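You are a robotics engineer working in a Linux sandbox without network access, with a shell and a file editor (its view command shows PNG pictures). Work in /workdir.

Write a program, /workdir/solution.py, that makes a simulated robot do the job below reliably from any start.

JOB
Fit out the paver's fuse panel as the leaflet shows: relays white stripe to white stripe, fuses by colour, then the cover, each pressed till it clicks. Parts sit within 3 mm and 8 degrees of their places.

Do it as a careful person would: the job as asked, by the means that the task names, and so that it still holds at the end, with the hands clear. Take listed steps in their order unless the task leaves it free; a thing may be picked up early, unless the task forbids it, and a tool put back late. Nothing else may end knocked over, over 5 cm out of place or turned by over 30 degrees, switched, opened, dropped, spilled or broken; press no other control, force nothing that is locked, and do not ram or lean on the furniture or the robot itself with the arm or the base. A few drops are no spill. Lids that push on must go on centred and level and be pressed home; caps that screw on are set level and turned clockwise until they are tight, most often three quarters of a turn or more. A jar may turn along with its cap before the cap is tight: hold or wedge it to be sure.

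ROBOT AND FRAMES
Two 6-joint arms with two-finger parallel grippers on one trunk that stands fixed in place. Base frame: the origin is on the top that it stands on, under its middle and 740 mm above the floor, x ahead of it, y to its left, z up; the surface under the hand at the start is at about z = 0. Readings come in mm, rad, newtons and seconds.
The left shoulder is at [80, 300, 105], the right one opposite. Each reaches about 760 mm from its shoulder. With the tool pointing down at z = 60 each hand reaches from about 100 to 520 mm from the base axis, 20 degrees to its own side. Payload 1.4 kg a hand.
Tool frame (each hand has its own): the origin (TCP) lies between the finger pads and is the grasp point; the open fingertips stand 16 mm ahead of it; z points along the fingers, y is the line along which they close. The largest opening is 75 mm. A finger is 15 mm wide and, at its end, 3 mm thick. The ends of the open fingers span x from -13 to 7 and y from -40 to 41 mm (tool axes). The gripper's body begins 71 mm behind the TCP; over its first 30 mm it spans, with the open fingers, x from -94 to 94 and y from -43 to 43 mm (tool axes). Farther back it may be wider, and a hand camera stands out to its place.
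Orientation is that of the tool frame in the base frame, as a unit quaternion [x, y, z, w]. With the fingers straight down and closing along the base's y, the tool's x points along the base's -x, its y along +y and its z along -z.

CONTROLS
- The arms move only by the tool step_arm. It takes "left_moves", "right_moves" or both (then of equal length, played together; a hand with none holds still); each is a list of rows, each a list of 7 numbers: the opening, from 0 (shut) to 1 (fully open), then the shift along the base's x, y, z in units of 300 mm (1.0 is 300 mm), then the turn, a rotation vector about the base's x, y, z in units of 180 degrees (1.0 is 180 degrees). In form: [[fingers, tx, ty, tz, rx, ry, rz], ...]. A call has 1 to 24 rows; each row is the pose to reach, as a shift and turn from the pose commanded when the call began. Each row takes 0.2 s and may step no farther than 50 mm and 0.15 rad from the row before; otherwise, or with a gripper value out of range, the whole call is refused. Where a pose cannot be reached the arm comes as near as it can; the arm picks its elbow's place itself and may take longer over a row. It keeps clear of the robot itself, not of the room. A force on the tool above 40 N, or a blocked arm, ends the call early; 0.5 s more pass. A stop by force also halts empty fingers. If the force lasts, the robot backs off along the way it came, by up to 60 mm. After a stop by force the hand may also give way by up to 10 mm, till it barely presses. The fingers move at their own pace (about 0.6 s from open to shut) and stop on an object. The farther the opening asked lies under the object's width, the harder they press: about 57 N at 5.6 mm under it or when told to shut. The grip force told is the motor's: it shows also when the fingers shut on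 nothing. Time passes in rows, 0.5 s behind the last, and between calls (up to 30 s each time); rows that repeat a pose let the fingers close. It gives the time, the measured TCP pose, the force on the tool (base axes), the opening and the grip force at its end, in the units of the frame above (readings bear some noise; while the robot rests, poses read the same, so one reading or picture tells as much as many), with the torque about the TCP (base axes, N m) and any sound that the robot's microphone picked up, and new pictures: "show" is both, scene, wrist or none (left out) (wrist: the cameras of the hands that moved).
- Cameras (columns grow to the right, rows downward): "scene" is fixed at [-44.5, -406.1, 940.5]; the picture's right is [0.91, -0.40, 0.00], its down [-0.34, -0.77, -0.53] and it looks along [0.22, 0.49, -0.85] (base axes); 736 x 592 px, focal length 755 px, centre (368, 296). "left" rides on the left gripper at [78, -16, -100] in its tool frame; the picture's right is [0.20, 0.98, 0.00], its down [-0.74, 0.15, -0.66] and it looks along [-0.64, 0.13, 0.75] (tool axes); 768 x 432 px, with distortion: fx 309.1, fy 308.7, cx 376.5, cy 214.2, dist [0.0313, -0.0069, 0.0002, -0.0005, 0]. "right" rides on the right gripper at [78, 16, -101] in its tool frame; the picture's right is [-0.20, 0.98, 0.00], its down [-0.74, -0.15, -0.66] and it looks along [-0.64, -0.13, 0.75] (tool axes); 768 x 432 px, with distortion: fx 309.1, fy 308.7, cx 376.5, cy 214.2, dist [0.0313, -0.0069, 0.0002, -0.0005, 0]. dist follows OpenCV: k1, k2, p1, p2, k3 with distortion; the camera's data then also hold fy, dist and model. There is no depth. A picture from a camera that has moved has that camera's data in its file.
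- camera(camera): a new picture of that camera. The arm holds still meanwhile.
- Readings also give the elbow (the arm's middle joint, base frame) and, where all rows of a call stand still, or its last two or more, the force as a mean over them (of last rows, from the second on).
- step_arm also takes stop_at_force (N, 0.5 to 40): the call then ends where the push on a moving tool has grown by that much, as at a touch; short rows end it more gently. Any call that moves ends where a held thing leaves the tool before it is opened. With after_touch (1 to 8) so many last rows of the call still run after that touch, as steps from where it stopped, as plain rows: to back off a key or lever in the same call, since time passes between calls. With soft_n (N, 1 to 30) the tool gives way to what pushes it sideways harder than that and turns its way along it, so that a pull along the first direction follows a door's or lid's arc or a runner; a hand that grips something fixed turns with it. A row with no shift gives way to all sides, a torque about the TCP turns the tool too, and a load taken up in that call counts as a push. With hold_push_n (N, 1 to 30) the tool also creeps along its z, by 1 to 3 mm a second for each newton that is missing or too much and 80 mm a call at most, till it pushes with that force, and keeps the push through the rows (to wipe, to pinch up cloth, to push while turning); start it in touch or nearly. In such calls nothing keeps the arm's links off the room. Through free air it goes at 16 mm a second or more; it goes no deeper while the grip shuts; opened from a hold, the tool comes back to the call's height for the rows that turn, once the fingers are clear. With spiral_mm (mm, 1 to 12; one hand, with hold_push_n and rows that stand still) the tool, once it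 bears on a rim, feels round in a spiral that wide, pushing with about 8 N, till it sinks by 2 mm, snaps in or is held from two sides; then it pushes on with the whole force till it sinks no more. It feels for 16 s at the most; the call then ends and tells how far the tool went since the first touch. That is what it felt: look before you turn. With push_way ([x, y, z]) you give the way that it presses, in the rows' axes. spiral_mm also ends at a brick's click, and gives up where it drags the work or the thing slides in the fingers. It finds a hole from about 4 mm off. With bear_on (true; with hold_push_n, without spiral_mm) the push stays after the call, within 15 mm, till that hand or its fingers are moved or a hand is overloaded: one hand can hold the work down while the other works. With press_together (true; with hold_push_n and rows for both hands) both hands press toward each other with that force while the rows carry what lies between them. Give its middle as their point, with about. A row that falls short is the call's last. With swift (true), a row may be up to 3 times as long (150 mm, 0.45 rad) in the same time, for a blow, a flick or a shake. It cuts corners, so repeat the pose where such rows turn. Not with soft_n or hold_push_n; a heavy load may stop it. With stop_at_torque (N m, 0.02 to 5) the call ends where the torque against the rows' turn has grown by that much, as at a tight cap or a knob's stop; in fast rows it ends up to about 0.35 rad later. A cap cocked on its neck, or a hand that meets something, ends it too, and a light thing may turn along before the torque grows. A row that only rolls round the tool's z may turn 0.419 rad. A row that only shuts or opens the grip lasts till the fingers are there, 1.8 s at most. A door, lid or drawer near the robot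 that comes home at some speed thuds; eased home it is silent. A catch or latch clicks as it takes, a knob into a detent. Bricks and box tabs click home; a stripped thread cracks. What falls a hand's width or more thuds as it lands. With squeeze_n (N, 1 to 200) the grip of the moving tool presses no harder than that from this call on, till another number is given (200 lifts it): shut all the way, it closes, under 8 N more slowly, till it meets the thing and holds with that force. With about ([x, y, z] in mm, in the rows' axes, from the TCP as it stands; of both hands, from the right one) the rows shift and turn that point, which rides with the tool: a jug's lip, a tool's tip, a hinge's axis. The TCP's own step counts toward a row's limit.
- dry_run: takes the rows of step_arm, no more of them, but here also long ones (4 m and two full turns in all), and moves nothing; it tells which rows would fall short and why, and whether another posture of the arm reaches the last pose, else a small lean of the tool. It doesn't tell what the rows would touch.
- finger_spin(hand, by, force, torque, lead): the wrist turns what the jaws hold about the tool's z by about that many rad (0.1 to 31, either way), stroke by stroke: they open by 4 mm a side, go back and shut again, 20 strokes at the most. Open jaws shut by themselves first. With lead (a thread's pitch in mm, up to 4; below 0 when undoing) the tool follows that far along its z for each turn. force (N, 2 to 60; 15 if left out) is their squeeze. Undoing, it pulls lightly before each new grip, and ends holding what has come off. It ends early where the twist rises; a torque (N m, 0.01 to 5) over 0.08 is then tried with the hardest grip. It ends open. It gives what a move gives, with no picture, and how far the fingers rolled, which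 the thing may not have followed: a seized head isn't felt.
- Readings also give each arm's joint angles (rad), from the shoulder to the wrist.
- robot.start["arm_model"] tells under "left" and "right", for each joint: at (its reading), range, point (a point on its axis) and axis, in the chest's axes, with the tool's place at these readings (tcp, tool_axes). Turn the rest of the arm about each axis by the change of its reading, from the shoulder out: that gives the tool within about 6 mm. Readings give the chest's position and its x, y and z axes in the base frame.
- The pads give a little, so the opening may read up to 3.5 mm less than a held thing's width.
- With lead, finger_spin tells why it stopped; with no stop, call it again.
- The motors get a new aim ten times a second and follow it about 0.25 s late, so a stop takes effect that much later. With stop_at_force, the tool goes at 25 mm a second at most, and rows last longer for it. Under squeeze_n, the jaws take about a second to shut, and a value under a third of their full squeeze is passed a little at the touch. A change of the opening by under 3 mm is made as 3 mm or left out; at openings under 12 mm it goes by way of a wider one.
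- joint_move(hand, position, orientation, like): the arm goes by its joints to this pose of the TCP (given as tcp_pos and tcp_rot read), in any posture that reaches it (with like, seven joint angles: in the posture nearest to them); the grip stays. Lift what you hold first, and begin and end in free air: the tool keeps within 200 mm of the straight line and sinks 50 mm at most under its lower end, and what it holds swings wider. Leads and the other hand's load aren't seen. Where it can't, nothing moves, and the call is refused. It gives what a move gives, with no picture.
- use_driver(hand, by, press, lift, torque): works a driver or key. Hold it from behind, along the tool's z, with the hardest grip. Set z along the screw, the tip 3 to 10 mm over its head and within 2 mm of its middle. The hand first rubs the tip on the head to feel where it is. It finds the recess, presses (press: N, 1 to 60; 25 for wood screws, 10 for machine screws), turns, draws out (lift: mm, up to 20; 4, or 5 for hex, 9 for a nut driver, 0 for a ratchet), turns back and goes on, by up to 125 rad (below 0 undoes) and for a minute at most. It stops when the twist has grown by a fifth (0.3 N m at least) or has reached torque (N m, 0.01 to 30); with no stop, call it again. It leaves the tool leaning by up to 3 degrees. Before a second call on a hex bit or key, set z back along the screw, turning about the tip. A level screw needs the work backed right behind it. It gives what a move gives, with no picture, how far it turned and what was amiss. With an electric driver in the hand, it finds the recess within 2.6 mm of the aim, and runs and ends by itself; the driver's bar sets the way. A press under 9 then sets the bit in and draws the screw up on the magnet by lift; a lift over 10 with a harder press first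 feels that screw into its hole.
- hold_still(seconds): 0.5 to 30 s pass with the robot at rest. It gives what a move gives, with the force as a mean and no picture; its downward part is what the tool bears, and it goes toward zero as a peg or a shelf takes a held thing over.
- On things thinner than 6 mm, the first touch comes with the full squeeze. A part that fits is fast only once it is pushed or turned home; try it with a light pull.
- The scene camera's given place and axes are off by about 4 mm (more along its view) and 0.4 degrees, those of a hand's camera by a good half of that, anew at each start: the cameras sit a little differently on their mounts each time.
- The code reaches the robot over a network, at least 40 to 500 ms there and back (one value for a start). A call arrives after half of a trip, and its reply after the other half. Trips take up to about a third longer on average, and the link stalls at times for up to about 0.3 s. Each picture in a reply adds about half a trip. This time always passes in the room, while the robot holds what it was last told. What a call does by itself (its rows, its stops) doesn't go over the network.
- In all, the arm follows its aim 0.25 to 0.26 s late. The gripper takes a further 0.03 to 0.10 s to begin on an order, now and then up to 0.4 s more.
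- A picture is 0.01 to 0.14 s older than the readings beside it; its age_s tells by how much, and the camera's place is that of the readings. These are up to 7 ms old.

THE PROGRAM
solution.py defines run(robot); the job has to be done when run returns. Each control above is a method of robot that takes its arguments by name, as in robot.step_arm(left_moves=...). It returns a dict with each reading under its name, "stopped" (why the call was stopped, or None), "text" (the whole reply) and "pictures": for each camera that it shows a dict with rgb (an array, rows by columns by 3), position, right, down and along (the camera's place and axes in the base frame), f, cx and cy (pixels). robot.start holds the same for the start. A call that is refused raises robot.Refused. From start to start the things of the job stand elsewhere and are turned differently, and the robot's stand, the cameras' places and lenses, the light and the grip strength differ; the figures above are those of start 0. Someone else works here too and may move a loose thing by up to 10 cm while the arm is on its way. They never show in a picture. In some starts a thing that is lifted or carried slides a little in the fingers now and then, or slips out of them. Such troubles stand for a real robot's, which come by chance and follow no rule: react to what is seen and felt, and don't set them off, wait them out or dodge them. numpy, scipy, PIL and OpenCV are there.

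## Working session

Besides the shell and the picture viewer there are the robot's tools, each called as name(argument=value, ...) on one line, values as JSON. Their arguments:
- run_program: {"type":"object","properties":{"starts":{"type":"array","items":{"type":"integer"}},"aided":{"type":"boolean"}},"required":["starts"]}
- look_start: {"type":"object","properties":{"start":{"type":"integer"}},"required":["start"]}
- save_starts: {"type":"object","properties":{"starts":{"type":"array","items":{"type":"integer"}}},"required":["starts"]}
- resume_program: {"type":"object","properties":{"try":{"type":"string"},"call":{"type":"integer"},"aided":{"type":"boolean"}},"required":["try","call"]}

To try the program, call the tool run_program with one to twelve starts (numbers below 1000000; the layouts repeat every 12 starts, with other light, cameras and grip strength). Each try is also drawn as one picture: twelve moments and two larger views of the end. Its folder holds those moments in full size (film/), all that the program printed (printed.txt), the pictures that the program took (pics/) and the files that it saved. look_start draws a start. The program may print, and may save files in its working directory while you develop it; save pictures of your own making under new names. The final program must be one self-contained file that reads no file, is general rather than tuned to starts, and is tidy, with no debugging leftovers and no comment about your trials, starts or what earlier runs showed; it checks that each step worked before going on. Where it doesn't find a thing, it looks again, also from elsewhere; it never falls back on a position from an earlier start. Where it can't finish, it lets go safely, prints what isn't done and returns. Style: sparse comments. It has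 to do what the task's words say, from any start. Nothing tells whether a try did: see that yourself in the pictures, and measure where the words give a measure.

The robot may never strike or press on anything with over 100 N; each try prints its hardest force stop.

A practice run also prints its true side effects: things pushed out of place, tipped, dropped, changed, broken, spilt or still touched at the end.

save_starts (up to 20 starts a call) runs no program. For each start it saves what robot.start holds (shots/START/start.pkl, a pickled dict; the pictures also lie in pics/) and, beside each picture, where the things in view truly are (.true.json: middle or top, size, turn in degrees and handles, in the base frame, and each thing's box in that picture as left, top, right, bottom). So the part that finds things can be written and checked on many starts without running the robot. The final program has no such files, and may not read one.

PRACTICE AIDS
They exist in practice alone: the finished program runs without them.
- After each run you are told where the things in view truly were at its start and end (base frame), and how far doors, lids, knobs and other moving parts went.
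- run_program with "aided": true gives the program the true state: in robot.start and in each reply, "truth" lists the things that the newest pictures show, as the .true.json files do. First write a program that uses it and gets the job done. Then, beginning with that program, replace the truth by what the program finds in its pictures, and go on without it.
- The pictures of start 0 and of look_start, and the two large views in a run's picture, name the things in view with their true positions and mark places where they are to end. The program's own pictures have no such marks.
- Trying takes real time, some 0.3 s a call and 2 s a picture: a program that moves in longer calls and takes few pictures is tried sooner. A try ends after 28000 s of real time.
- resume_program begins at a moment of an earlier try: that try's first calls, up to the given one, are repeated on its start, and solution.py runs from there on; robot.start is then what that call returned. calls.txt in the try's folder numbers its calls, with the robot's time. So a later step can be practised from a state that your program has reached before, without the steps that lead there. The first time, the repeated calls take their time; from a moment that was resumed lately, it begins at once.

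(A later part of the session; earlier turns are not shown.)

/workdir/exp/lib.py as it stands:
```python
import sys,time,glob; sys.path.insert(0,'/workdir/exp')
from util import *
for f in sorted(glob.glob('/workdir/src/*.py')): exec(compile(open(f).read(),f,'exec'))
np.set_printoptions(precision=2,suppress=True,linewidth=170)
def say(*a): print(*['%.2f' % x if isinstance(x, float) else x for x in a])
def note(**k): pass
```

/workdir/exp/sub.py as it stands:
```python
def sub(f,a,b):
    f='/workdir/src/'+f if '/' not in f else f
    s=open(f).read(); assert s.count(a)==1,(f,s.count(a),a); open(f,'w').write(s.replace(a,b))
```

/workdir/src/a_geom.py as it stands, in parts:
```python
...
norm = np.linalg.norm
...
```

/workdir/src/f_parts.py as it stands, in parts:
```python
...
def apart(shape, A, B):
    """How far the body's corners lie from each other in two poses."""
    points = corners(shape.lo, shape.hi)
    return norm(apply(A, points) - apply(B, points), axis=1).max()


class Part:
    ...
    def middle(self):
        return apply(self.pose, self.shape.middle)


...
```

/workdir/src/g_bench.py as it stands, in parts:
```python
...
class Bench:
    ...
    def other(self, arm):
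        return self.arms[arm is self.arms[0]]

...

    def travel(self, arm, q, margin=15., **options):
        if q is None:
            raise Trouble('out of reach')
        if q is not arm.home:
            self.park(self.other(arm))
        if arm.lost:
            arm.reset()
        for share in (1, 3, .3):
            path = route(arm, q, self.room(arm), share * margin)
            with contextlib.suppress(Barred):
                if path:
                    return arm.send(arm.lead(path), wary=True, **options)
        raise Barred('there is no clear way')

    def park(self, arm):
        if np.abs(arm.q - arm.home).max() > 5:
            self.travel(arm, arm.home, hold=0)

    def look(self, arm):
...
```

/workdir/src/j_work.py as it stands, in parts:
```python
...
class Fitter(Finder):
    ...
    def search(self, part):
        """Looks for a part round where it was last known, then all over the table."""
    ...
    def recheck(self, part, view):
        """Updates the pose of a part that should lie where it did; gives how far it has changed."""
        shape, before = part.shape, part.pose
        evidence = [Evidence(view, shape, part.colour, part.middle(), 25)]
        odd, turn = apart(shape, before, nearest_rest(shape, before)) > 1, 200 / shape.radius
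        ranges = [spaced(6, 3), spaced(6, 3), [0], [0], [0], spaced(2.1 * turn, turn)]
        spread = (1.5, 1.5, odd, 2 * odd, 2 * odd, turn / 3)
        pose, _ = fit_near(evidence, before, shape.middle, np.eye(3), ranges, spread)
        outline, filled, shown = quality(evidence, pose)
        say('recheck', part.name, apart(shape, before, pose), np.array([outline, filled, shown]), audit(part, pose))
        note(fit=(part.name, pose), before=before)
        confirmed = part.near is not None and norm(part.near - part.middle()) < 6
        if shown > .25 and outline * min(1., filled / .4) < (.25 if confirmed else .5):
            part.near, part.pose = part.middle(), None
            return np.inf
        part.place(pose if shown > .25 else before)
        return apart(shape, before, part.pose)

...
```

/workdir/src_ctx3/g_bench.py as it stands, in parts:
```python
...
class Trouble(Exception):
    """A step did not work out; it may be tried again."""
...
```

```bash
cd /workdir && cat src/f_parts.py; cat dev_tail.py; cat exp/sv.py exp/show.py exp/last.py
```

```text
# ---------------------------------------------------------------- the parts
# A part's frame: the middle of its head, z up when it is fitted, x across the panel.

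def prong(x, y, half_x, half_y, top, bottom):
    edges = plate((x - half_x, y - half_y, bottom), (x + half_x, y + half_y, top), 4.5)
    return [e for e in edges if min(e[0][2], e[1][2]) < top - .1]


FUSE = Shape((-14.3, -3.7, -21.6), (14.3, 3.7, 0), 6., bottom=-34.4, extras=[
    ('steel', 1.1, [e for x in (-8.2, 8.2) for e in prong(x, 0, 4.3, 0, -21.6, -34.4)])])
PINS = ((-10.2, 0, 0, 3.1), (6.2, 0, 3.1, 0), (0, 8.6, 3.1, 0), (0, -8.6, 3.1, 0))
RELAY = Shape((-13.9, -13.9, -28), (13.9, 13.9, 0), 6., bottom=-38., extras=[
    ('brass', 1.2, [e for pin in PINS for e in prong(*pin, -28, -38)]),
    ('ink', 1., plate((-12.3, -10.5, 0), (-7.3, 10.5, 0), 5.5, 1))],
    pins=[(*pin[:2], z) for pin in PINS for z in (-30.5, -33.5, -36.5)])
COVER = Shape((-29.3, -127.3, -36), (29.3, 127.3, 0), 15., extras=[
    ('yellow', 1.5, [e for y in (-96.8, 96.8) for e in plate((-22, y - 17.2, 0), (22, y + 17.2, 0), 9., 1)])])
RACK = Shape((-20.5, -114, -18), (20.5, 114, 0), 20., extras=[
    ('slit', 1., [e for y in range(-95, 96, 38) for e in plate((-13, y - .8, 0), (13, y + .8, 0), 9., 1)])])
LEAFLET = Shape((3, -212, -2), (305, 212, 0), 30.)

CUBE_TURNS = Rotation.create_group('O').as_matrix().round()
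LYING = [rx(90), rx(-90), ry(90), ry(-90)]
RESTS = {FUSE: [rx(90), rx(-90)], RELAY: [np.eye(3), *LYING, rx(180)], COVER: [np.eye(3)]}
NAMES = {FUSE: 'fuse', RELAY: 'relay', COVER: 'cover'}
SEATED = {FUSE: 58., RELAY: 54., COVER: 64.}


def resting(shape, R, x, y):
    """The pose on the table of a part so turned, with the middle of its body over (x, y)."""
    low = (shape.hull @ R[2]).min() - .4 * (shape is FUSE)
    return frame(R, (x - R[0] @ shape.middle, y - R[1] @ shape.middle, -low))


def nearest_rest(shape, pose):
    rest = max(RESTS[shape], key=lambda R: R[2] @ pose[2, :3])
    return resting(shape, rz(heading((pose[:3, :3] @ rest.T)[:, 0])) @ rest, *apply(pose, shape.middle)[:2])


def apart(shape, A, B):
    """How far the body's corners lie from each other in two poses."""
    points = corners(shape.lo, shape.hi)
    return norm(apply(A, points) - apply(B, points), axis=1).max()


class Part:
    """Its pose is known on the table or in the panel; in a hand, `held` is its pose in the tool's frame."""

    def __init__(self, shape, colour, y=0.):
        self.shape, self.colour = shape, colour
        self.name = NAMES[shape] if shape is COVER else f'{colour} {NAMES[shape]}'
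        self.seats = [frame(rz(a), (0, y, SEATED[shape])) for a in ((0,) if shape is RELAY else (0, 180))]
        self.pose = self.held = self.near = None
        self.fitted = False
        self.failures = []

    def place(self, pose):
        """A fuse that stands has its blades down, out of sight."""
        if pose is not None and self.shape is FUSE and pose[2, 2] < -.8:
            pose = pose @ frame(rx(180), 2 * FUSE.middle)
        self.pose = pose

    def middle(self):
        return apply(self.pose, self.shape.middle)


def turned(shape, pose):
    """The pose with the body turned in place by every quarter turn."""
    return np.array([pose @ frame(R, shape.middle - R @ shape.middle) for R in CUBE_TURNS])


def fit_loose(evidence, point):
    """The pose of a part that lies or stands somehow near a point."""
    shape = evidence[0].shape
    if shape is FUSE:
        tilts, yaws, levels = [rx(90), rx(60), rx(120), ry(90), np.eye(3)], range(0, 360, 18), point[2:]
    else:
        tilts, yaws, levels = [np.eye(3), rx(-90)], range(0, 360, 18), (14, 24) if point[2] < 35 else (24, 50)
    places = np.vstack([grid(point[0] + spaced(8, 4), point[1] + spaced(8, 4), z).reshape(-1, 3) for z in levels])
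    seeds = np.array([frame(R, p - R @ shape.middle) for R in [rz(a) @ t for a in yaws for t in tilts] for p in places])
    fits = [refine(evidence, seed, (2, 2, 2, 7, 7, 7)) for seed in best_seeds(evidence[:3], seeds, 3, 2.)]
    pose = max(fits, key=second)[0]
    seeds = turned(shape, pose)
    fits = [refine(evidence, seeds[k], (1, 1, 1, 2, 2, 2), (1., .4)) for k in np.argsort(-verdict(evidence, seeds))[:4]]
    pose, rate = fits[verdict(evidence, [fit[0] for fit in fits]).argmax()]
    rest = nearest_rest(shape, pose)
    if apart(shape, rest, pose) < 5:
        rest, rest_rate = refine(evidence, rest, (1, 1, 0, 0, 0, 2), (1., .4))
        pose = rest if rest_rate > .88 * rate else pose
    return pose


def way_round(evidence, pose):
    """The pose, or the same body turned in place where that fits the pictures clearly better."""
    shape = evidence[0].shape
    poses = turned(shape, pose)[np.abs(np.abs(CUBE_TURNS) @ shape.half - shape.half).max(1) < 1]
    rates, now = verdict(evidence, poses), verdict(evidence, [pose])[0]
    say('  way round', float(now), np.sort(rates)[::-1][:3].round())
    return poses[rates.argmax()] if rates.max() - now > .07 * abs(now) else pose


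def grounded(shape, pose, eye):
    """The pose moved along the line of sight till it rests on the table."""
    rest, middle = nearest_rest(shape, pose), apply(pose, shape.middle)
    slide = (middle - eye) * (apply(rest, shape.middle) - middle)[2] / (middle - eye)[2]
    return shift(*slide[:2]) @ rest


def fit_near(evidence, pose, pivot, axes, ranges, spread, count=3):
    """The best pose within ranges of shifts and turns, which favours the expected one, and its rating."""
    steps = np.array(list(itertools.product(*ranges)), float)
    seeds = varied(pose, pivot, axes, steps)
    tolls = 6 * np.square(steps / np.maximum(np.abs(steps).max(0), 1e-3)).sum(1)
    rates, fits = rating(evidence, seeds, 1.2) - tolls, []
    for _ in range(count):
        k = rates.argmax()
        rates[(np.abs(steps - steps[k]) / np.repeat([5, 2.3 * max(spread[3:])], 3)).max(1) < 1] = -np.inf
        fit, rate = refine(evidence, seeds[k], spread, (1., .4, .25), axes, 1.5)
        fits.append((fit, rate - tolls[k]))
    best = max(fits, key=second)
    flipped = way_round(evidence, best[0])
    if flipped is best[0]:
        return best
    if not spread[2]:
        flipped = grounded(evidence[0].shape, flipped, evidence[0].view.pose[:3, 3])
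    fits = [best, refine(evidence, flipped, spread, (1., .4, .25), axes, 1.5)]
    return fits[verdict(evidence, [fit[0] for fit in fits]).argmax()]


def sight_axes(evidence, hand, held):
    """Across the line of sight to a held part, nearly along the fingers' closing, and along that line."""
    along = unit(apply(hand @ held, evidence[0].shape.middle) - evidence[0].view.pose[:3, 3])
    across = unit(np.cross(hand[:3, 1], along))
    return np.c_[across, np.cross(along, across), along]


def fit_held(evidence, hand, held, pinch, trust):
    """How a part lies in the fingers now. One picture tells its distance badly, so that is only trusted in part."""
    shape, pose, point = evidence[0].shape, hand @ held, apply(inv(held), pinch)
    turn = min(6., 200 / shape.radius)

    def within(shifts, swing, count):
        ranges = [shifts, [0], shifts, [0], spaced(swing * turn, turn), [0]]
        return fit_near(evidence, pose, point, hand[:3, :3], ranges, (1.5, .5, 1.5, .7, turn / 1.5, .7), count)

    near, far = within(spaced(6, 2), 2, 3), within(spaced(12, 3), 20 if shape is FUSE else 6, 6)
    fit = far[0] if far[1] > 1.06 * near[1] else near[0]
    along = sight_axes(evidence, hand, inv(hand) @ fit)[:, 2]
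    depth = (apply(fit, point) - apply(pose, point)) @ along
    return inv(hand) @ shift(*-along * (1 - trust) * np.clip(depth, -5, 5)) @ fit, quality(evidence, fit)[0]


def track_held(evidence, hand, held):
    """The same for a part that should not have moved."""
    axes = sight_axes(evidence, hand, held)
    fit, _ = refine(evidence, hand @ held, (1.5, .5, .25, .5, 1.2, .5), (1.5, .7, .3), axes, 2.5)
    return inv(hand) @ fit, quality(evidence, fit)[0]


# ================================================================ development recorder
import pickle, traceback, os, sys, time


class Recorder:
    def __init__(s, robot, replay=None):
        s.r, s.log, s.Refused = robot, [], robot.Refused
        s.replay = replay or []
        s.start = s.rec('start', {}, s.unpack(s.replay[0]) if s.replay else robot.start)

    @staticmethod
    def unpack(d):
        r = {k: v for k, v in d.items() if k not in ('pics', 'call', 'notes', 'refused')}
        r['pictures'] = {c: dict(p, rgb=cv2.imdecode(p['rgb'], 1)[:, :, ::-1].copy()) for c, p in d['pics'].items()}
        return r

    def rec(s, name, kw, r):
        d = {k: v for k, v in r.items() if k != 'pictures'}
        d['pics'] = {c: {k: (v if k != 'rgb' else cv2.imencode('.png', v[:, :, ::-1])[1]) for k, v in p.items()}
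                     for c, p in (r.get('pictures') or {}).items()}
        d['call'] = (name, kw); d['notes'] = {}; d['wall'] = time.time(); d['cpu'] = time.process_time()
        s.log.append(d)
        return r

    def __getattr__(s, name):
        def call(**kw):
            if len(s.log) < len(s.replay):
                d = s.replay[len(s.log)]
                if d['call'][0] != name: print('REPLAY DIVERGES', len(s.log), name, d['call'][0])
                if 'refused' in d:
                    s.log.append(d); raise s.Refused(d['refused'])
                return s.rec(name, kw, s.unpack(d))
            try:
                r = getattr(s.r, name)(**kw)
            except s.Refused as e:
                s.rec(name, kw, {'refused': str(e)}); print('REFUSED', len(s.log) - 1, name, e)
                raise
            if r.get('stopped'): print('  [%d] STOPPED' % len(s.log), r['stopped'])
            return s.rec(name, kw, r)
        return call


def note(**kw):
    REC.log[-1]['notes'].update(kw)


def say(*a):
    if len(REC.log) >= len(REC.replay): print('[%d]' % (len(REC.log) - 1), *['%.2f' % x if isinstance(x, float) else x for x in a])


def watch(f):
    global FITTER
    FITTER = f


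def audit(part, pose):
    truth = REC.log[-1].get('truth')
    if not truth: return ''
    guess = inv(FITTER.stand)
    known = [shift(330, y, 0) for y in (150, 50, 0, -50)] + [frame(rz(-45 * s), (410, 155 * s, 0)) for s in (1, -1)]
    W = min(known, key=lambda T: norm(T[:3, 3] - guess[:3, 3]))
    c = apply(W @ pose, (0, 0, part.shape.bottom / 2))
    ts = [t for t in truth if t['name'].endswith(part.name)]
    if not ts: return 'unseen'
    t = min(ts, key=lambda t: norm(t['centre'] - c))
    return 'err %s tilt %.0f/%s' % (((c - t['centre']) @ W[:3, :3]).round(1), angle(pose[:3, 2], UP), t.get('tilt'))


np.set_printoptions(precision=2, suppress=True, linewidth=170)
_run = run
RESUME = None
TAIL = 1


def run(robot):
    global REC
    real_out = sys.stdout
    sys.stdout = open('say.txt', 'w')
    replay = None
    if RESUME:
        replay = pickle.load(open(RESUME[0], 'rb'))[:RESUME[1] + 1]
    REC = Recorder(robot, replay)
    try:
        _run(REC)
    except BaseException:
        traceback.print_exc(file=sys.stdout)
    finally:
        pickle.dump(REC.log, open('log.pkl', 'wb'))
        sys.stdout.close(); sys.stdout = real_out
        print(''.join(open('say.txt').readlines()[-TAIL:])[-200 * TAIL:])
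        print('calls', len(REC.log), 'pics', sum(len(d['pics']) for d in REC.log), 'cpu %.0f' % time.process_time())
exec(open('/workdir/exp/f1.py').read().split("if sys.argv[0]")[0])
def surveyed(n,st):
    global say
    log=loadlog(n,st)[:160]; r=Replay(log); b=Fitter(r)
    b.parts=[Part(RELAY,*p) for p in zip(SOCKET_COLOURS,SOCKET_Y)]+[Part(FUSE,*p) for p in zip(SLOT_COLOURS,SLOT_Y)]+[Part(COVER,'dark')]
    keep=say; say=lambda *a:None
    import re
    last=[int(m.group(1)) for l in open(f'/workdir/runs/{n:03d}_start{st}/say.txt') for m in [re.match(r'\[(\d+)\] views',l)] if m][0]
    views=[View(r.start['pictures']['scene'])]+[a.view() for a in b.arms]
    panel=next(T for T in (find_panel(v,b.stand) for v in views) if T is not None)
    b.stand=b.arms[0].stand=b.arms[1].stand=inv(panel); b.choose_homes()
    for d in log[1:last+1]:
        if 'left_tcp_pos' in d and 'q' in d['notes']:
            u=Replay.unpack(d); name=[c for c in u['pictures'] if c!='scene'][0]
            arm=b.arms[name=='right']
            for a in b.arms: a.aim=None; a.take(u); a.aim=a.q
            arm.q=d['notes']['q']; b.views.append(b.look(arm))
    b.explore=lambda *a:None; b.survey(); del b.explore
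    say=keep
    T={}
    for d in log[:last+1]:
        for t in d.get('truth',[]): T[t['name'],tuple(t['centre'])]=t
    W=min(KNOWN,key=lambda T:norm(T[:3,3]-inv(b.stand)[:3,3]))
    return b,list(T.values()),W
exec(open('/workdir/exp/v5.py').read())
def logview(log,i):
    d=log[i]; c=[c for c in d['pics'] if c!='scene'][0]; p=d['pics'][c]
    v=View(dict(p,rgb=cv2.imdecode(p['rgb'],1)[:,:,::-1])); v.cam=c; v.pose=d['notes'].get('pose'); v.i=i; v.width=d.get(c+'_width'); v.q=d['notes'].get('q')
    return v
SH={'fuse':FUSE,'relay':RELAY,'cover':COVER}
if sys.argv[0].endswith('show.py'):
    n,st=sys.argv[1].split(':'); log=loadlog(int(n),st); ims=[];lab=[]
    for a in sys.argv[2:]:
        full=a.endswith('f'); i=int(a.rstrip('f'))
        while not log[i]['pics']: i+=1
        v=logview(log,i); fit=log[i]['notes'].get('fit')
        if full: ims.append(cv2.resize(v.rgb[:,:,::-1],(640,360)))
        elif fit and v.pose is not None:
            s=SH[fit[0].split()[-1]]; ims.append(draw(v,s,fit[1],130 if s is not COVER else 420,2 if s is not COVER else 260/420))
        else: ims.append(cv2.resize(v.rgb[130:300,290:460,::-1],(260,260)))
        lab.append(i)
    sheet(ims,2 if full else 5,'v/a.png',1,lab)
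exec(open('/workdir/exp/show.py').read().split("if sys.argv[0]")[0])
import re
n=int(sys.argv[1]); ims=[];lab=[]
for f in sorted(glob.glob(f'/workdir/runs/{n:03d}_start*/log.pkl'),key=lambda f:int(re.search(r'start(\d+)',f).group(1))):
    log=pickle.load(open(f,'rb')); txt=open(f.replace('log.pkl','say.txt')).read()
    i0=int(re.search(r'\[(\d+)\] == cover take',txt).group(1))
    best=(-1,None)
    for i in range(i0,len(log)):
        if not log[i]['pics'] or log[i]['notes'].get('pose') is None: continue
        v=logview(log,i); P=np.array([(0,y,56.) for y in np.r_[SLOT_Y,SOCKET_Y]]); u=v.project(P)
        X=apply(inv(v.pose),P); ok=((u>0)&(u<v.size)).all(1)&(X[:,2]>30)
        held='hand' in log[i]['notes'] and norm(log[i]['notes']['hand'][:2,3])<60
        sc=ok.sum()*(0.1 if held else 1)/max(X[:,2].mean(),100)
        if sc>best[0]: best=(sc,v)
    v=best[1]; ims.append(cv2.resize(v.rgb[:,:,::-1],(512,288))); lab.append('%s %d'%(f[14:26],v.i))
sheet(ims,3,'v/a.png',1,lab)
```

```bash
cd /workdir && cat exp/v5.py | head -40; cat exp/f1.py | head -50; ls runs | awk -F_ '{print $1}' | uniq -c; grep -n -B3 -A3 "no clear way" runs/024_start98/say.txt | head -70
```

```text
exec(open('/workdir/exp/ds.py').read())
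def draw(view,shape,pose,size=120,zoom=2,centre=None):
    c=view.project(apply(pose,shape.middle)) if centre is None else centre
    M=np.array([[zoom,0,size*zoom/2-c[0]*zoom],[0,zoom,size*zoom/2-c[1]*zoom]])
    im=cv2.warpAffine(np.ascontiguousarray(view.rgb[:,:,::-1]),M,(int(size*zoom),)*2,flags=cv2.INTER_CUBIC)
    eye=apply(inv(pose),view.pose[:3,3]); mid=(shape.a+shape.b)/2; s=eye-mid
    vis=((s*shape.front).sum(1)>0)|((s*shape.back).sum(1)>0)
    vis[shape.ends[1]:]&=~pierces(eye-shape.middle,mid[shape.ends[1]:]-shape.middle,shape.half-.3)
    for a,b in zip(shape.a[vis],shape.b[vis]):
        a,b=[(view.project(apply(pose,p))@M[:,:2].T+M[:,2])*16 for p in (a*.75+b*.25,a*.25+b*.75)]
        if max(np.abs(a).max(),np.abs(b).max())<1e5: cv2.line(im,tuple(a.astype(int).tolist()),tuple(b.astype(int).tolist()),(255,0,255),1,cv2.LINE_AA,4)
    return im
def good_views(views,p,n=4):
    out=[]
    for v in views:
        if (p-v.pose[:3,3])@v.pose[:3,2]<40: continue
        if v.sees(v.project(p+corners((-12,-12,0),(12,12,0)))).all() and not Room(PANEL[:3]).hides(v.pose[:3,3],p[None])[0]: out.append(v)
    return sorted(out,key=lambda v:norm(v.pose[:3,3]-p)/unit(v.pose[:3,3]-p)[2]**.5)[:n]
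def lying(shape,p,yaws,rests):
    out=[]
    for R in rests:
        for yaw in yaws:
            Q=rz(yaw)@R; out.append(frame(Q,p-Q@shape.middle))
    return np.array(out)
if __name__=='__main__' and sys.argv[0].endswith('v5.py'):
  ims=[];fits=[]
  for st in map(int,sys.argv[1:]):
    D=load(st)
    for t in D['things']:
        kind=t['name'].split()[-1]
        if kind not in('fuse','relay'): continue
        shape=FUSE if kind=='fuse' else RELAY; p=apply(D['true'],t['centre'])
        vs=good_views(D['views'],p)
        t0=time.time()
        ev=[Evidence(v,shape,t['name'].split()[0],p) for v in vs]
        rests=[rx(90)] if p[2]<20 else [np.eye(3)]
        seeds=np.concatenate([lying(shape,p+(dx,dy,6*(p[2]>20)),range(0,360,15),rests) for dx in (-6,-3,0,3,6) for dy in (-6,-3,0,3,6)])
        res=[refine(ev,s,(2,2,2,6,6,6)) for s in best_seeds(ev,seeds,3,2.)]
        P,r=max(res,key=lambda x:x[1])
        c=apply(P,(0,0,shape.bottom/2))
exec(open('/workdir/exp/lib.py').read())
import pickle
class Replay:
    class Refused(Exception): pass
    def __init__(s,log): s.log=log; s.i=0; s.start=s.unpack(log[0])
    @staticmethod
    def unpack(d):
        r={k:v for k,v in d.items() if k not in('pics','call','notes','refused')}
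        r['pictures']={c:dict(p,rgb=cv2.imdecode(p['rgb'],1)[:,:,::-1].copy()) for c,p in d['pics'].items()}
        return r
    def __getattr__(s,name):
        def call(**kw):
            s.i+=1; d=s.log[s.i]
            assert d['call'][0]==name,(s.i,name,d['call'][0])
            return s.unpack(d)
        return call
KNOWN=[shift(330,y,0) for y in (150,50,0,-50)]+[frame(rz(-45*s),(410,155*s,0)) for s in (1,-1)]
def surveyed(n,st):
    global say
    fn=f'/tmp/sv_{n}_{st}.pkl'
    log=loadlog(n,st)[:140]; r=Replay(log); b=Fitter(r)
    b.parts=[Part(RELAY,*p) for p in zip(SOCKET_COLOURS,SOCKET_Y)]+[Part(FUSE,*p) for p in zip(SLOT_COLOURS,SLOT_Y)]+[Part(COVER,'dark')]
    keep=say; say=lambda *a:None
    try: b.locate_panel(); b.survey()
    finally: say=keep
    T={}
    for d in log[:r.i+1]:
        for t in d.get('truth',[]): T[t['name'],tuple(t['centre'])]=t
    W=min(KNOWN,key=lambda T:norm(T[:3,3]-inv(b.stand)[:3,3]))
    return b,list(T.values()),W
if sys.argv[0].endswith('f1.py'):
  for a in sys.argv[1:]:
    if a.endswith('.py'): exec(open(a).read()); continue
    n,st=map(int,a.split(':'))
    try: b,things,W=surveyed(n,st)
    except AssertionError as e: print(a,'diverges',e); continue
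    t0=time.time(); out=[]; _say=say; say=lambda *a: out.append(a)
    b.find_fixtures(); b.find(b.parts); say=_say
    print('---',a,'views',len(b.views),'time %.0f'%(time.time()-t0),'tries',sum(o[0]=='  try' for o in out))
    for o in out:
        if o[0]=='bar' and o[1]=='pale' : say(*o)
    line=[]
    for p in b.parts:
        if p.pose is None: line.append(p.name+' MISSING'); continue
        c=apply(W@p.pose,(0,0,p.shape.bottom/2))
        t=min((t for t in things if t['name'].endswith(p.name)),key=lambda t:norm(t['centre']-c))
        dy=wrap(heading(-(W@p.pose)[:3,2])-t['yaw']) if abs(p.pose[2,2])<.8 else 0
        line.append('%s %.1f/%.0f'%(p.name[:3],norm(c-t['centre']),dy)+(' roll%d'%p.pose[2,1] if p.shape is RELAY and p.pose[2,1]>-.9 else ''))
    print(' | '.join(line))
      1 002
      1 003
     12 004
      3 005
      1 006
      1 007
      1 008
      1 009
      1 010
      1 011
      1 012
      1 013
      1 014
     11 015
      1 016
      1 017
      1 018
     12 019
     12 020
     10 021
      4 022
      6 023
     10 024
553-[898]   try blue fuse [-304. -236.    4.] 3.63
554-[898]   fit blue fuse [-306.22 -228.58    4.1 ] [-0.65 -0.76  0.  ] 4 0.69 0.95
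555-[898] == blue fuse drag left 3.50 [-304. -219.   25.] tilt 40 t=1865
556:blue fuse: there is no clear way
557-[898] == blue fuse drag left 3.82 [-302. -222.   23.] tilt 42 t=1865
558:blue fuse: there is no clear way
559-[898] == blue fuse drag left 4.16 [-307. -225.   23.] tilt 43 t=1865
560:blue fuse: there is no clear way
561-[898] == blue fuse drag left 3.61 [-310. -222.   25.] tilt 16 t=1865
562:blue fuse: there is no clear way
563-[898] == blue fuse drag left 4.36 [-301. -221.   23.] tilt 43 t=1865
564:blue fuse: there is no clear way
565-[898] == blue fuse drag right 3.24 [-305. -219.   25.] tilt 43 t=1814
566-[909]   reset [ 0.58  0.73  0.51 -0.36 -0.87  0.84]
567-[910]   way round 201.21 [201. 201. 132.]
```

```bash
cd /workdir && cat src/i_plan.py; ls runs/024_start96; df -h /workdir | tail -1
```

```text
# ---------------------------------------------------------------- planning
# A part goes to its place through grips; between two grips it is set down where the next one is easy.

PAD = np.array([-1., 0., 10.])
FINGERTIPS = np.array([-1.5, 0., 16.])
PINCH = np.array([-2., 0., 11.7])
BULK = np.array([(-94., 0., -71., 0.), (0., 0., -63., 0.), (78., 0., -100., 22.)])
HOVER = 45.
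STAGE_COST = 1.5
DRAG, DRAG_COST = 55., 2.2
GRIP_POINTS = {FUSE: [(0, 0, -3), (0, 0, -11), (0, 0, -18)], RELAY: [(0, 0, -9), (0, 0, -14)],
               COVER: [(0, 0, -14), (0, 45, -14), (0, -45, -14)]}
LEAN_LIMIT = {FUSE: 36., RELAY: 22., COVER: 10.}
USUAL_STAGES = {FUSE: 1, RELAY: 2, COVER: 1}
PIVOT_LEAN = 14.
PIVOT_GAP = 6.

Grip = collections.namedtuple('Grip', 'cost tool held span')
Step = collections.namedtuple('Step', 'cost kind arm tool goal', defaults=(None,) * 4)
NO_WAY = Step(np.inf)


def span(shape, held):
    """The width of a held part between the fingers."""
    return (shape.hi - shape.foot)[np.abs(held[1, :3]).argmax()]


def lean(held):
    """How far a held part's pins point from along the fingers towards the camera."""
    return heading(-held[[2, 0], 2])


def grip_on(shape, pose, axis, way, pitch, point, skew=0., roll=0.):
    """The grip that closes along one of a part's axes on one of its points; its tool pose is in the part's frame."""
    closing = way * pose[:3, axis]
    T = frame(rz(heading(closing) - 90 + skew) @ rx(roll * (90 - angle(closing, UP)))) @ tool((0, 0, 0), 0, pitch)
    T = shift(*apply(pose, point)) @ T @ shift(*-PAD)
    T[2, 3] += max(0., .8 - apply(T, corners((-9, -24, 16), (6, 24, 16)))[:, 2].min())
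    held = inv(T) @ pose
    R = rotation(np.cross(way * held[:3, axis], (0, 1, 0))) @ held[:3, :3]
    cost = (abs(pitch) / (40 if shape is FUSE else 150) + abs(skew) / 15 + 2. * (axis == 2)
            + min(norm(np.subtract(point, GRIP_POINTS[shape][0])) / 40, .4))
    held = frame(R, apply(held, point) * (1, 0, 1) - R @ point)
    if (Room([box(held, shape.foot, shape.hi)]).distances(BULK[:, :3]) - BULK[:, 3]).min() < 6:
        cost = np.inf
    return Grip(cost, inv(pose) @ T, held, span(shape, held))


def closing_axes(shape, pose):
    return [axis for axis in range(3) if abs(pose[2, axis]) < .6 and (shape.hi - shape.foot)[axis] < 65]


def plain_grips(shape, pose):
    for axis, way, pitch in itertools.product(closing_axes(shape, pose), (1, -1), (0, 15, -15, 30, -30, 45, -40)):
        for point in GRIP_POINTS[shape] if axis < 2 else [(0, 0, shape.bottom / 2)]:
            yield grip_on(shape, pose, axis, way, pitch, point)


def odd_grips(shape, pose, rng):
    """A random choice of grips, for a part in a tight spot."""
    for axis, way, _ in itertools.product(closing_axes(shape, pose), (1, -1), range(150)):
        point = shape.middle + np.maximum(shape.half - 3.7, 0) * rng.uniform(-1, 1, 3) * (.6, .6, 1)
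        point[axis] = (shape.hi + shape.foot)[axis] / 2
        yield grip_on(shape, pose, axis, way, rng.uniform(-42, 45), point, rng.normal(0, 7), rng.uniform())


def pivot_point(held):
    """Where a fuse turns between the pads, and how far that is from its tips."""
    depth = apply(inv(held), (.5, 0, 12.5))[2]
    return apply(held, (0, 0, depth)), depth - FUSE.bottom


def pivot_path(held, y):
    """Tool poses that stand a fuse up by its tips against the far side of the block."""
    point, length = pivot_point(held)
    pitch, path = np.clip(lean(held) - 42, 0, 55), []
    for s in np.linspace(0, 1, 19):
        tips, tilt = np.array([29.7 - 2 * s, y, 23 + 4.5 * s]), (lean(held) - pitch) * ramp(s, .6, 0)
        path.append(tool(tips + length * ry(tilt) @ UP, 0, pitch * ramp(s, 1, .25)) @ shift(*-point))
    return path


def pivoted(held):
    """The fuse creeps outward as it swings, so that its head all but stays in place."""
    point = (held[:3, 3] + PINCH) / 2
    return shift(*point) @ frame(ry(PIVOT_LEAN - lean(held))) @ shift(*-point) @ held


class Plan:
    """Finds the next step of the easiest way to bring one part to its place."""

    def __init__(self, bench, part):
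        self.arms, self.part, self.shape = bench.arms, part, part.shape
        self.rooms = {arm: Room(bench.boxes(part) + arm_boxes(other, other.home, 65.)[:1])
                      for arm, other in zip(self.arms, self.arms[::-1])}
        self.rng = np.random.default_rng(len(part.failures))
        spots = grid(np.arange(-290, 71, 30), np.arange(-440, 441, 30), 6).reshape(-1, 3)
        self.clutter = Room(bench.boxes(part)[1:])
        self.spots = spots[self.clutter.distances(spots).min(0) > 42]
        self.memory = {}

    def strain(self, arm, T, width, hover=HOVER):
        """How awkward a pose of the tool is; infinite where it cannot be taken."""
        q = arm.solve(T)
        above = None if q is None else arm.solve(raised(T, hover))
        if above is None:
            return np.inf
        gaps = self.rooms[arm].gaps(arm, q, width)
        own = min(gaps[-1], arm.leeway(above, width))
        bulk = (apply(T, BULK[:, :3])[:, 2] - BULK[:, 3]).min()
        if min(gaps.min(), own - 3, bulk - 4) < .3:
            return np.inf
        ends = min(np.minimum(a - arm.limits[:, 0], arm.limits[:, 1] - a).min() for a in (q, above))
        failures = sum(norm(gap(T, F) * (1, 1, 1, 60, 60, 60)) < 14 for who, F in self.part.failures if who is arm)
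        return (1.2 * ramp(gaps[1:-1].min(), 9, 0) ** 2 + 2.5 * ramp(own, 24, 3) ** 2 + ramp(bulk, 14, 4)
                + .6 * ramp(ends, 12, 3) + .8 * ramp(q[2], 60, 28) + abs(q[4] - 90) / 250 + 1.2 * failures)

    def reach(self, arm, pose, grip):
        """The cost of taking a grip, with the tool's pose and the opening for it."""
        best = (np.inf, None, None)
        if grip.cost < np.inf and arm.solve(pose @ grip.tool) is not None:
            for rise, spare in itertools.product((0., 1.5, 3.2), (17., 10., 5.)):
                T, width = raised(pose @ grip.tool, rise), min(grip.span + spare, 75.)
                toll = rise / 6 + (17 - spare) / 25
                if toll < best[0]:
                    best = min(best, (toll + self.strain(arm, T, width), T, width), key=first)
        return best

    def insertion(self, arm, held):
        best = NO_WAY
        for seat in self.part.seats:
            T = seat @ inv(held)
            slant = angle(T[:3, 2], -UP) / LEAN_LIMIT[self.shape]
            if slant < 1 and norm(apply(inv(held), PAD)[:2]) < 20:
                cost = self.strain(arm, T, span(self.shape, held) + 7) + .8 * ramp(slant, .6, 1)
                best = min(best, Step(cost, 'insert', arm, T, seat), key=first)
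        return best

    def pivot(self, arm, held):
        best = NO_WAY
        if self.shape is FUSE and abs(held[1, 0]) > .9 and 30 < lean(held) < 125 and pivot_point(held)[1] > 25:
            for y in range(-100, 101, 25):
                path = pivot_path(held, y)
                start = shift(PIVOT_GAP) @ path[0]
                cost = max(self.strain(arm, start, 29), *(self.strain(arm, T, 29, 0) for T in path[6::6]))
                cost += abs(y - self.part.seats[0][1, 3]) / 2000 + ramp(lean(held), 95, 125)
                best = min(best, Step(cost, 'pivot', arm, start, y), key=first)
            best = best._replace(cost=best.cost + .3 + self.insertion(arm, pivoted(held)).cost)
        return best

    def regrips(self, rest, stages):
        """The grips that lead on from a resting part, the most promising first."""
        key = (rest.round(2).tobytes(), stages)
        if key not in self.memory:
            grips = [grip for grip in plain_grips(self.shape, resting(self.shape, rest, 0, 0)) if grip.cost < 1]
            options = [(grip.cost + self.from_hand(arm, grip.held, stages).cost, arm, grip)
                       for grip in grips for arm in self.arms]
            self.memory[key] = sorted((o for o in options if o[0] < np.inf), key=first)[:8]
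        return self.memory[key]

    def staging(self, arm, held, stages, choice):
        rests = [R for R in RESTS[self.shape] if angle((R @ held[:3, :3].T)[:, 2], -UP) < 56
                 and abs((R @ held[:3, :3].T)[2, 1]) < .2 and self.regrips(R, stages - 1)]
        best, found = NO_WAY, 0
        for _ in range(200 * choice if rests and len(self.spots) else 0):
            rest, spot = rests[self.rng.integers(len(rests))], self.spots[self.rng.integers(len(self.spots))]
            pose = resting(self.shape, rz(self.rng.uniform(0, 360)) @ rest, *spot[:2])
            T = raised(pose @ inv(held), 2)
            cost = STAGE_COST + norm(spot) / 900 + self.strain(arm, T, min(span(self.shape, held) + 16, 75))
            if cost == np.inf or self.clutter.distances(apply(pose, self.shape.hull)).min() < 14:
                continue
            onward = np.inf
            for later, taker, grip in self.regrips(rest, stages - 1):
                if later < onward:
                    onward = min(onward, later + self.strain(taker, pose @ grip.tool, min(grip.span + 20, 75)))
            found += onward < np.inf
            best = min(best, Step(cost + onward, 'set_down', arm, T, pose), key=first)
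            if found == choice:
                break
        return best

    def from_hand(self, arm, held, stages, choice=4):
        key = (arm.name, (held.round(2) + 0.).tobytes(), stages, choice)
        if key not in self.memory:
            if stages == 0:
                steps = [self.insertion(arm, held), self.pivot(arm, held)]
            else:
                steps = [self.from_hand(arm, held, stages - 1, choice)]
                if steps[0].cost > STAGE_COST * stages + .5:
                    steps.append(self.staging(arm, held, stages, choice))
            self.memory[key] = min(steps, key=first)
        return self.memory[key]

    def anywhere(self, arm):
        """Puts a held part on the table, whatever may be done with it next."""
        best, shape, held = NO_WAY, self.shape, self.part.held
        ends = np.vstack([apply(held, shape.hull), corners((-9, -30, 16), (6, 30, 16))])
        for _ in range(300 if len(self.spots) else 0):
            T = tool(self.spots[self.rng.integers(len(self.spots))], *self.rng.uniform((0, -40), (360, 45)))
            T = raised(T, 1.5 - apply(T, ends)[:, 2].min())
            pose = T @ held
            if self.clutter.distances(apply(pose, shape.hull)).min() > 14:
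                tumble = apart(shape, pose, nearest_rest(shape, pose))
                cost = self.strain(arm, T, min(arm.width + 16, 75)) + tumble / 10 + norm(T[:2, 3]) / 900
                best = min(best, Step(cost, 'set_down', arm, T, pose), key=first)
        return best

    def takings(self, pose, grips):
        options = []
        for grip, arm in itertools.product(grips, self.arms):
            cost, T, width = self.reach(arm, pose, grip)
            if cost < np.inf:
                options.append((grip.cost + cost, arm, grip._replace(tool=inv(pose) @ T), width))
        return sorted(options, key=first)

    def outlets(self, pose):
        """The ways along which a part can slide over the table, with the cost of gripping it there."""
        hull, middle, found = apply(pose, self.shape.hull), apply(pose, self.shape.middle), []
        for way in (rz(yaw) @ (DRAG, 0, 0) for yaw in range(0, 360, 15)):
            room = [self.clutter.distances(hull + share * way).min() for share in np.linspace(0, 1, 8)]
            if min(room) > min(room[0] - 1, 5) and norm(middle + way) < max(norm(middle) + 10, 250):
                moved = shift(*way) @ pose
                found += [(option[0], way) for option in self.takings(moved, plain_grips(self.shape, moved))[:1]]
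        return sorted(found, key=first)

    def dragging(self, pose, limit):
        """Shut fingertips on top of a part that is hard to grip where it lies, to draw it into the open."""
        shape, best = self.shape, Step(limit)
        heights = apply(pose, shape.hull)[:, 2]
        outlets = self.outlets(pose) if shape is not COVER and heights.min() < 3 and heights.max() < 32 else []
        for arm in self.arms if outlets and outlets[0][0] < limit else ():
            kept = None
            for k in range(4000):
                draw = self.rng.uniform(-1, 1, 6) if k < 3600 or kept is None else self.rng.normal(kept, .08)
                x, y, _ = apply(pose, shape.middle + .4 * shape.half * np.clip(draw[:3], -1, 1))
                lowest = FINGERTIPS + (6.5 * np.sign(draw[4]), 0, 0)
                T = tool((x, y, heights.max()), *draw[3:] * (180, 45, 35)) @ shift(*-lowest)
                cost = self.strain(arm, T, 0) + angle(T[:3, 2], -UP) / 100
                for later, way in itertools.takewhile(lambda outlet: cost + outlet[0] < best.cost, outlets):
                    if all(self.strain(arm, shift(*share * way) @ T, 0) < cost + 1.5 for share in (1, .6, .3)):
                        best, kept = Step(cost + later, 'drag', arm, T, (inv(pose) @ T, way)), draw
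        return best

    def from_table(self, pose):
        options = self.takings(pose, plain_grips(self.shape, pose))
        if not options or options[0][0] > 2:
            options = sorted(options + self.takings(pose, odd_grips(self.shape, pose, self.rng))[:12], key=first)
        easiest = options[0][0] if options else np.inf
        if easiest > DRAG_COST:
            step = self.dragging(pose, easiest - DRAG_COST)
            if step.kind:
                return step
        best = NO_WAY
        for stages in range(4):
            if stages <= USUAL_STAGES[self.shape] or best is NO_WAY:
                for cost, arm, grip, width in options[:60]:
                    if cost + STAGE_COST * stages + .5 * (stages > 0) < best.cost:
                        cost += self.from_hand(arm, grip.held, stages).cost
                        best = min(best, Step(cost, 'take', arm, pose @ grip.tool, (grip, width)), key=first)
        return best

    def next_step(self, arm):
        """The next step for the part, which `arm` holds if it is given."""
        if arm is None:
            return self.from_table(self.part.pose)
        for stages in (USUAL_STAGES[self.shape], 3):
            step = self.from_hand(arm, self.part.held, stages, 25)
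            if step.kind:
                return step
        return self.anywhere(arm)
calls.txt
film
film.png
log.pkl
pics
printed.txt
say.txt
solution.py
/dev/vda        252G  7.7G   74G  10% /
```

```bash
cd /workdir && rm -rf src_ctx10 && cp -r src src_ctx10 && cat > /tmp/e1.py <<'EOF'
exec(open('/workdir/exp/sub.py').read())
sub('src/j_work.py','''        confirmed = part.near is not None and norm(part.near - part.middle()) < 6
        if shown > .25 and outline * min(1., filled / .4) < (.25 if confirmed else .5):
            part.near, part.pose = part.middle(), None
            return np.inf
''','''        sought, part.near = part.near is not None and norm(part.near - part.middle()) < 6, None
        glaring = outline > (.4 if sought else .6) and apart(shape, before, pose) < 4
        if shown > .25 and outline * min(1., filled / .4) < (.25 if sought else .5) and not glaring:
            part.near, part.pose = part.middle(), None
            if sought:
                raise Trouble('it shows too badly from there')
            return np.inf
''')
sub('src/g_bench.py','''    def travel(self, arm, q, margin=15., **options):
        if q is None:
            raise Trouble('out of reach')
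        if q is not arm.home:
            self.park(self.other(arm))
        if arm.lost:
''','''    def go(self, arm, q, margin, **options):
        if arm.lost:
''')
sub('src/g_bench.py','''            self.travel(arm, arm.home, hold=0)
''','''            self.go(arm, arm.home, 15., hold=0)

    def travel(self, arm, q, margin=15., **options):
        if q is None:
            raise Trouble('out of reach')
        self.park(self.other(arm))
        try:
            self.go(arm, q, margin, **options)
        except Barred:
            self.park(arm)
            self.go(arm, q, margin, **options)
''')
EOF
cat exp/sub.py; python /tmp/e1.py; cat exp/lib.py exp/ds.py | head -40; grep -h "recheck" runs/02[0-4]_*/say.txt | python -c "
import sys,re
rows=[]
for l in sys.stdin:
    m=re.search(r'recheck (.*?) ([\d.]+) \[\s*(\S+)\s+(\S+)\s+(\S+)\s*\]',l)
    if m: rows.append((m.group(1),*map(float,m.groups()[1:])))
print(len(rows))
for r in rows:
    if r[4]>.25 and r[2]*min(1,r[3]/.4)<.5: print(r)
"
```

```text
def sub(f,a,b):
    f='/workdir/src/'+f if '/' not in f else f
    s=open(f).read(); assert s.count(a)==1,(f,s.count(a),a); open(f,'w').write(s.replace(a,b))
import sys,time,glob; sys.path.insert(0,'/workdir/exp')
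from util import *
for f in sorted(glob.glob('/workdir/src/*.py')): exec(compile(open(f).read(),f,'exec'))
np.set_printoptions(precision=2,suppress=True,linewidth=170)
def say(*a): print(*['%.2f' % x if isinstance(x, float) else x for x in a])
def note(**k): pass
exec(open('/workdir/exp/lib.py').read())
PANELS={0:(330,150,0),4:(330,150,0),6:(330,150,0),1:(330,50,0),2:(330,50,0),7:(330,50,0),8:(330,50,0),9:(330,0,0),10:(330,-50,0),11:(330,-50,0)}
def load(st,n=None):
    log=loadlog(n or (14 if st==29 else 15),st)
    k0=[i for i,d in enumerate(log) if 'stand' in d['notes']][0]
    stand=log[k0]['notes']['stand']; poses=log[k0]['notes']['poses']
    views=[]
    for i,d in enumerate(log):
        if 'pose' in d['notes']:
            for c,p in d['pics'].items():
                if c=='scene': continue
                v=View(dict(p,rgb=cv2.imdecode(p['rgb'],1)[:,:,::-1])); v.cam=c; v.i=i
                v.part=d['notes'].get('part'); v.truth=d.get('truth',[]); v.q=d['notes']['q']
                v.width=d.get(c+'_width',0)
                hand=frame(Rotation.from_quat(log[0][c+'_tcp_rot']).as_matrix(),log[0][c+'_tcp_pos'])
                v.pose=inv(hand)@View(dict(log[0]['pics'][c],rgb=v.rgb)).read
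                for piece in hand_pieces(v.width): v.hide(piece,2)
                v.pose=poses[len(views)] if len(views)<len(poses) else d['notes']['pose']
                v.survey=len(views)<len(poses)
                views.append(v)
    lay=st%12
    if lay in PANELS: true=inv(shift(*PANELS[lay]))
    else: true=stand
    T={}
    for d in log:
        for t in d.get('truth',[]): T.setdefault((t['name'],tuple(t['centre'])),t)
    return dict(views=views,stand=stand,true=true,things=list(T.values()),log=log)
730
('grey relay', 48.67, 0.65, 0.16, 1.0)
('grey relay', 37.13, 0.46, 1.0, 1.0)
('grey relay', 40.09, 0.49, 0.9, 1.0)
('cover', 8.9, 0.08, 0.38, 0.64)
('orange fuse', 37.83, 0.04, 0.0, 1.0)
('grey relay', 40.59, 0.39, 0.87, 1.0)
('cover', 4.9, 0.3, 0.01, 0.64)
('brown relay', 31.0, 0.16, 0.0, 1.0)
('grey relay', 32.65, 0.16, 0.15, 1.0)
('grey relay', 29.77, 0.11, 0.0, 1.0)
('grey relay', 50.04, 0.24, 1.0, 1.0)
('blue fuse', 2.89, 0.7, 0.17, 1.0)
('blue fuse', 0.93, 0.64, 0.12, 1.0)
('blue fuse', 1.03, 0.67, 0.08, 1.0)
('blue fuse', 1.29, 0.65, 0.11, 1.0)
('blue fuse', 1.74, 0.67, 0.07, 1.0)
('blue fuse', 0.88, 0.7, 0.11, 1.0)
('blue fuse', 1.79, 0.69, 0.09, 1.0)
```

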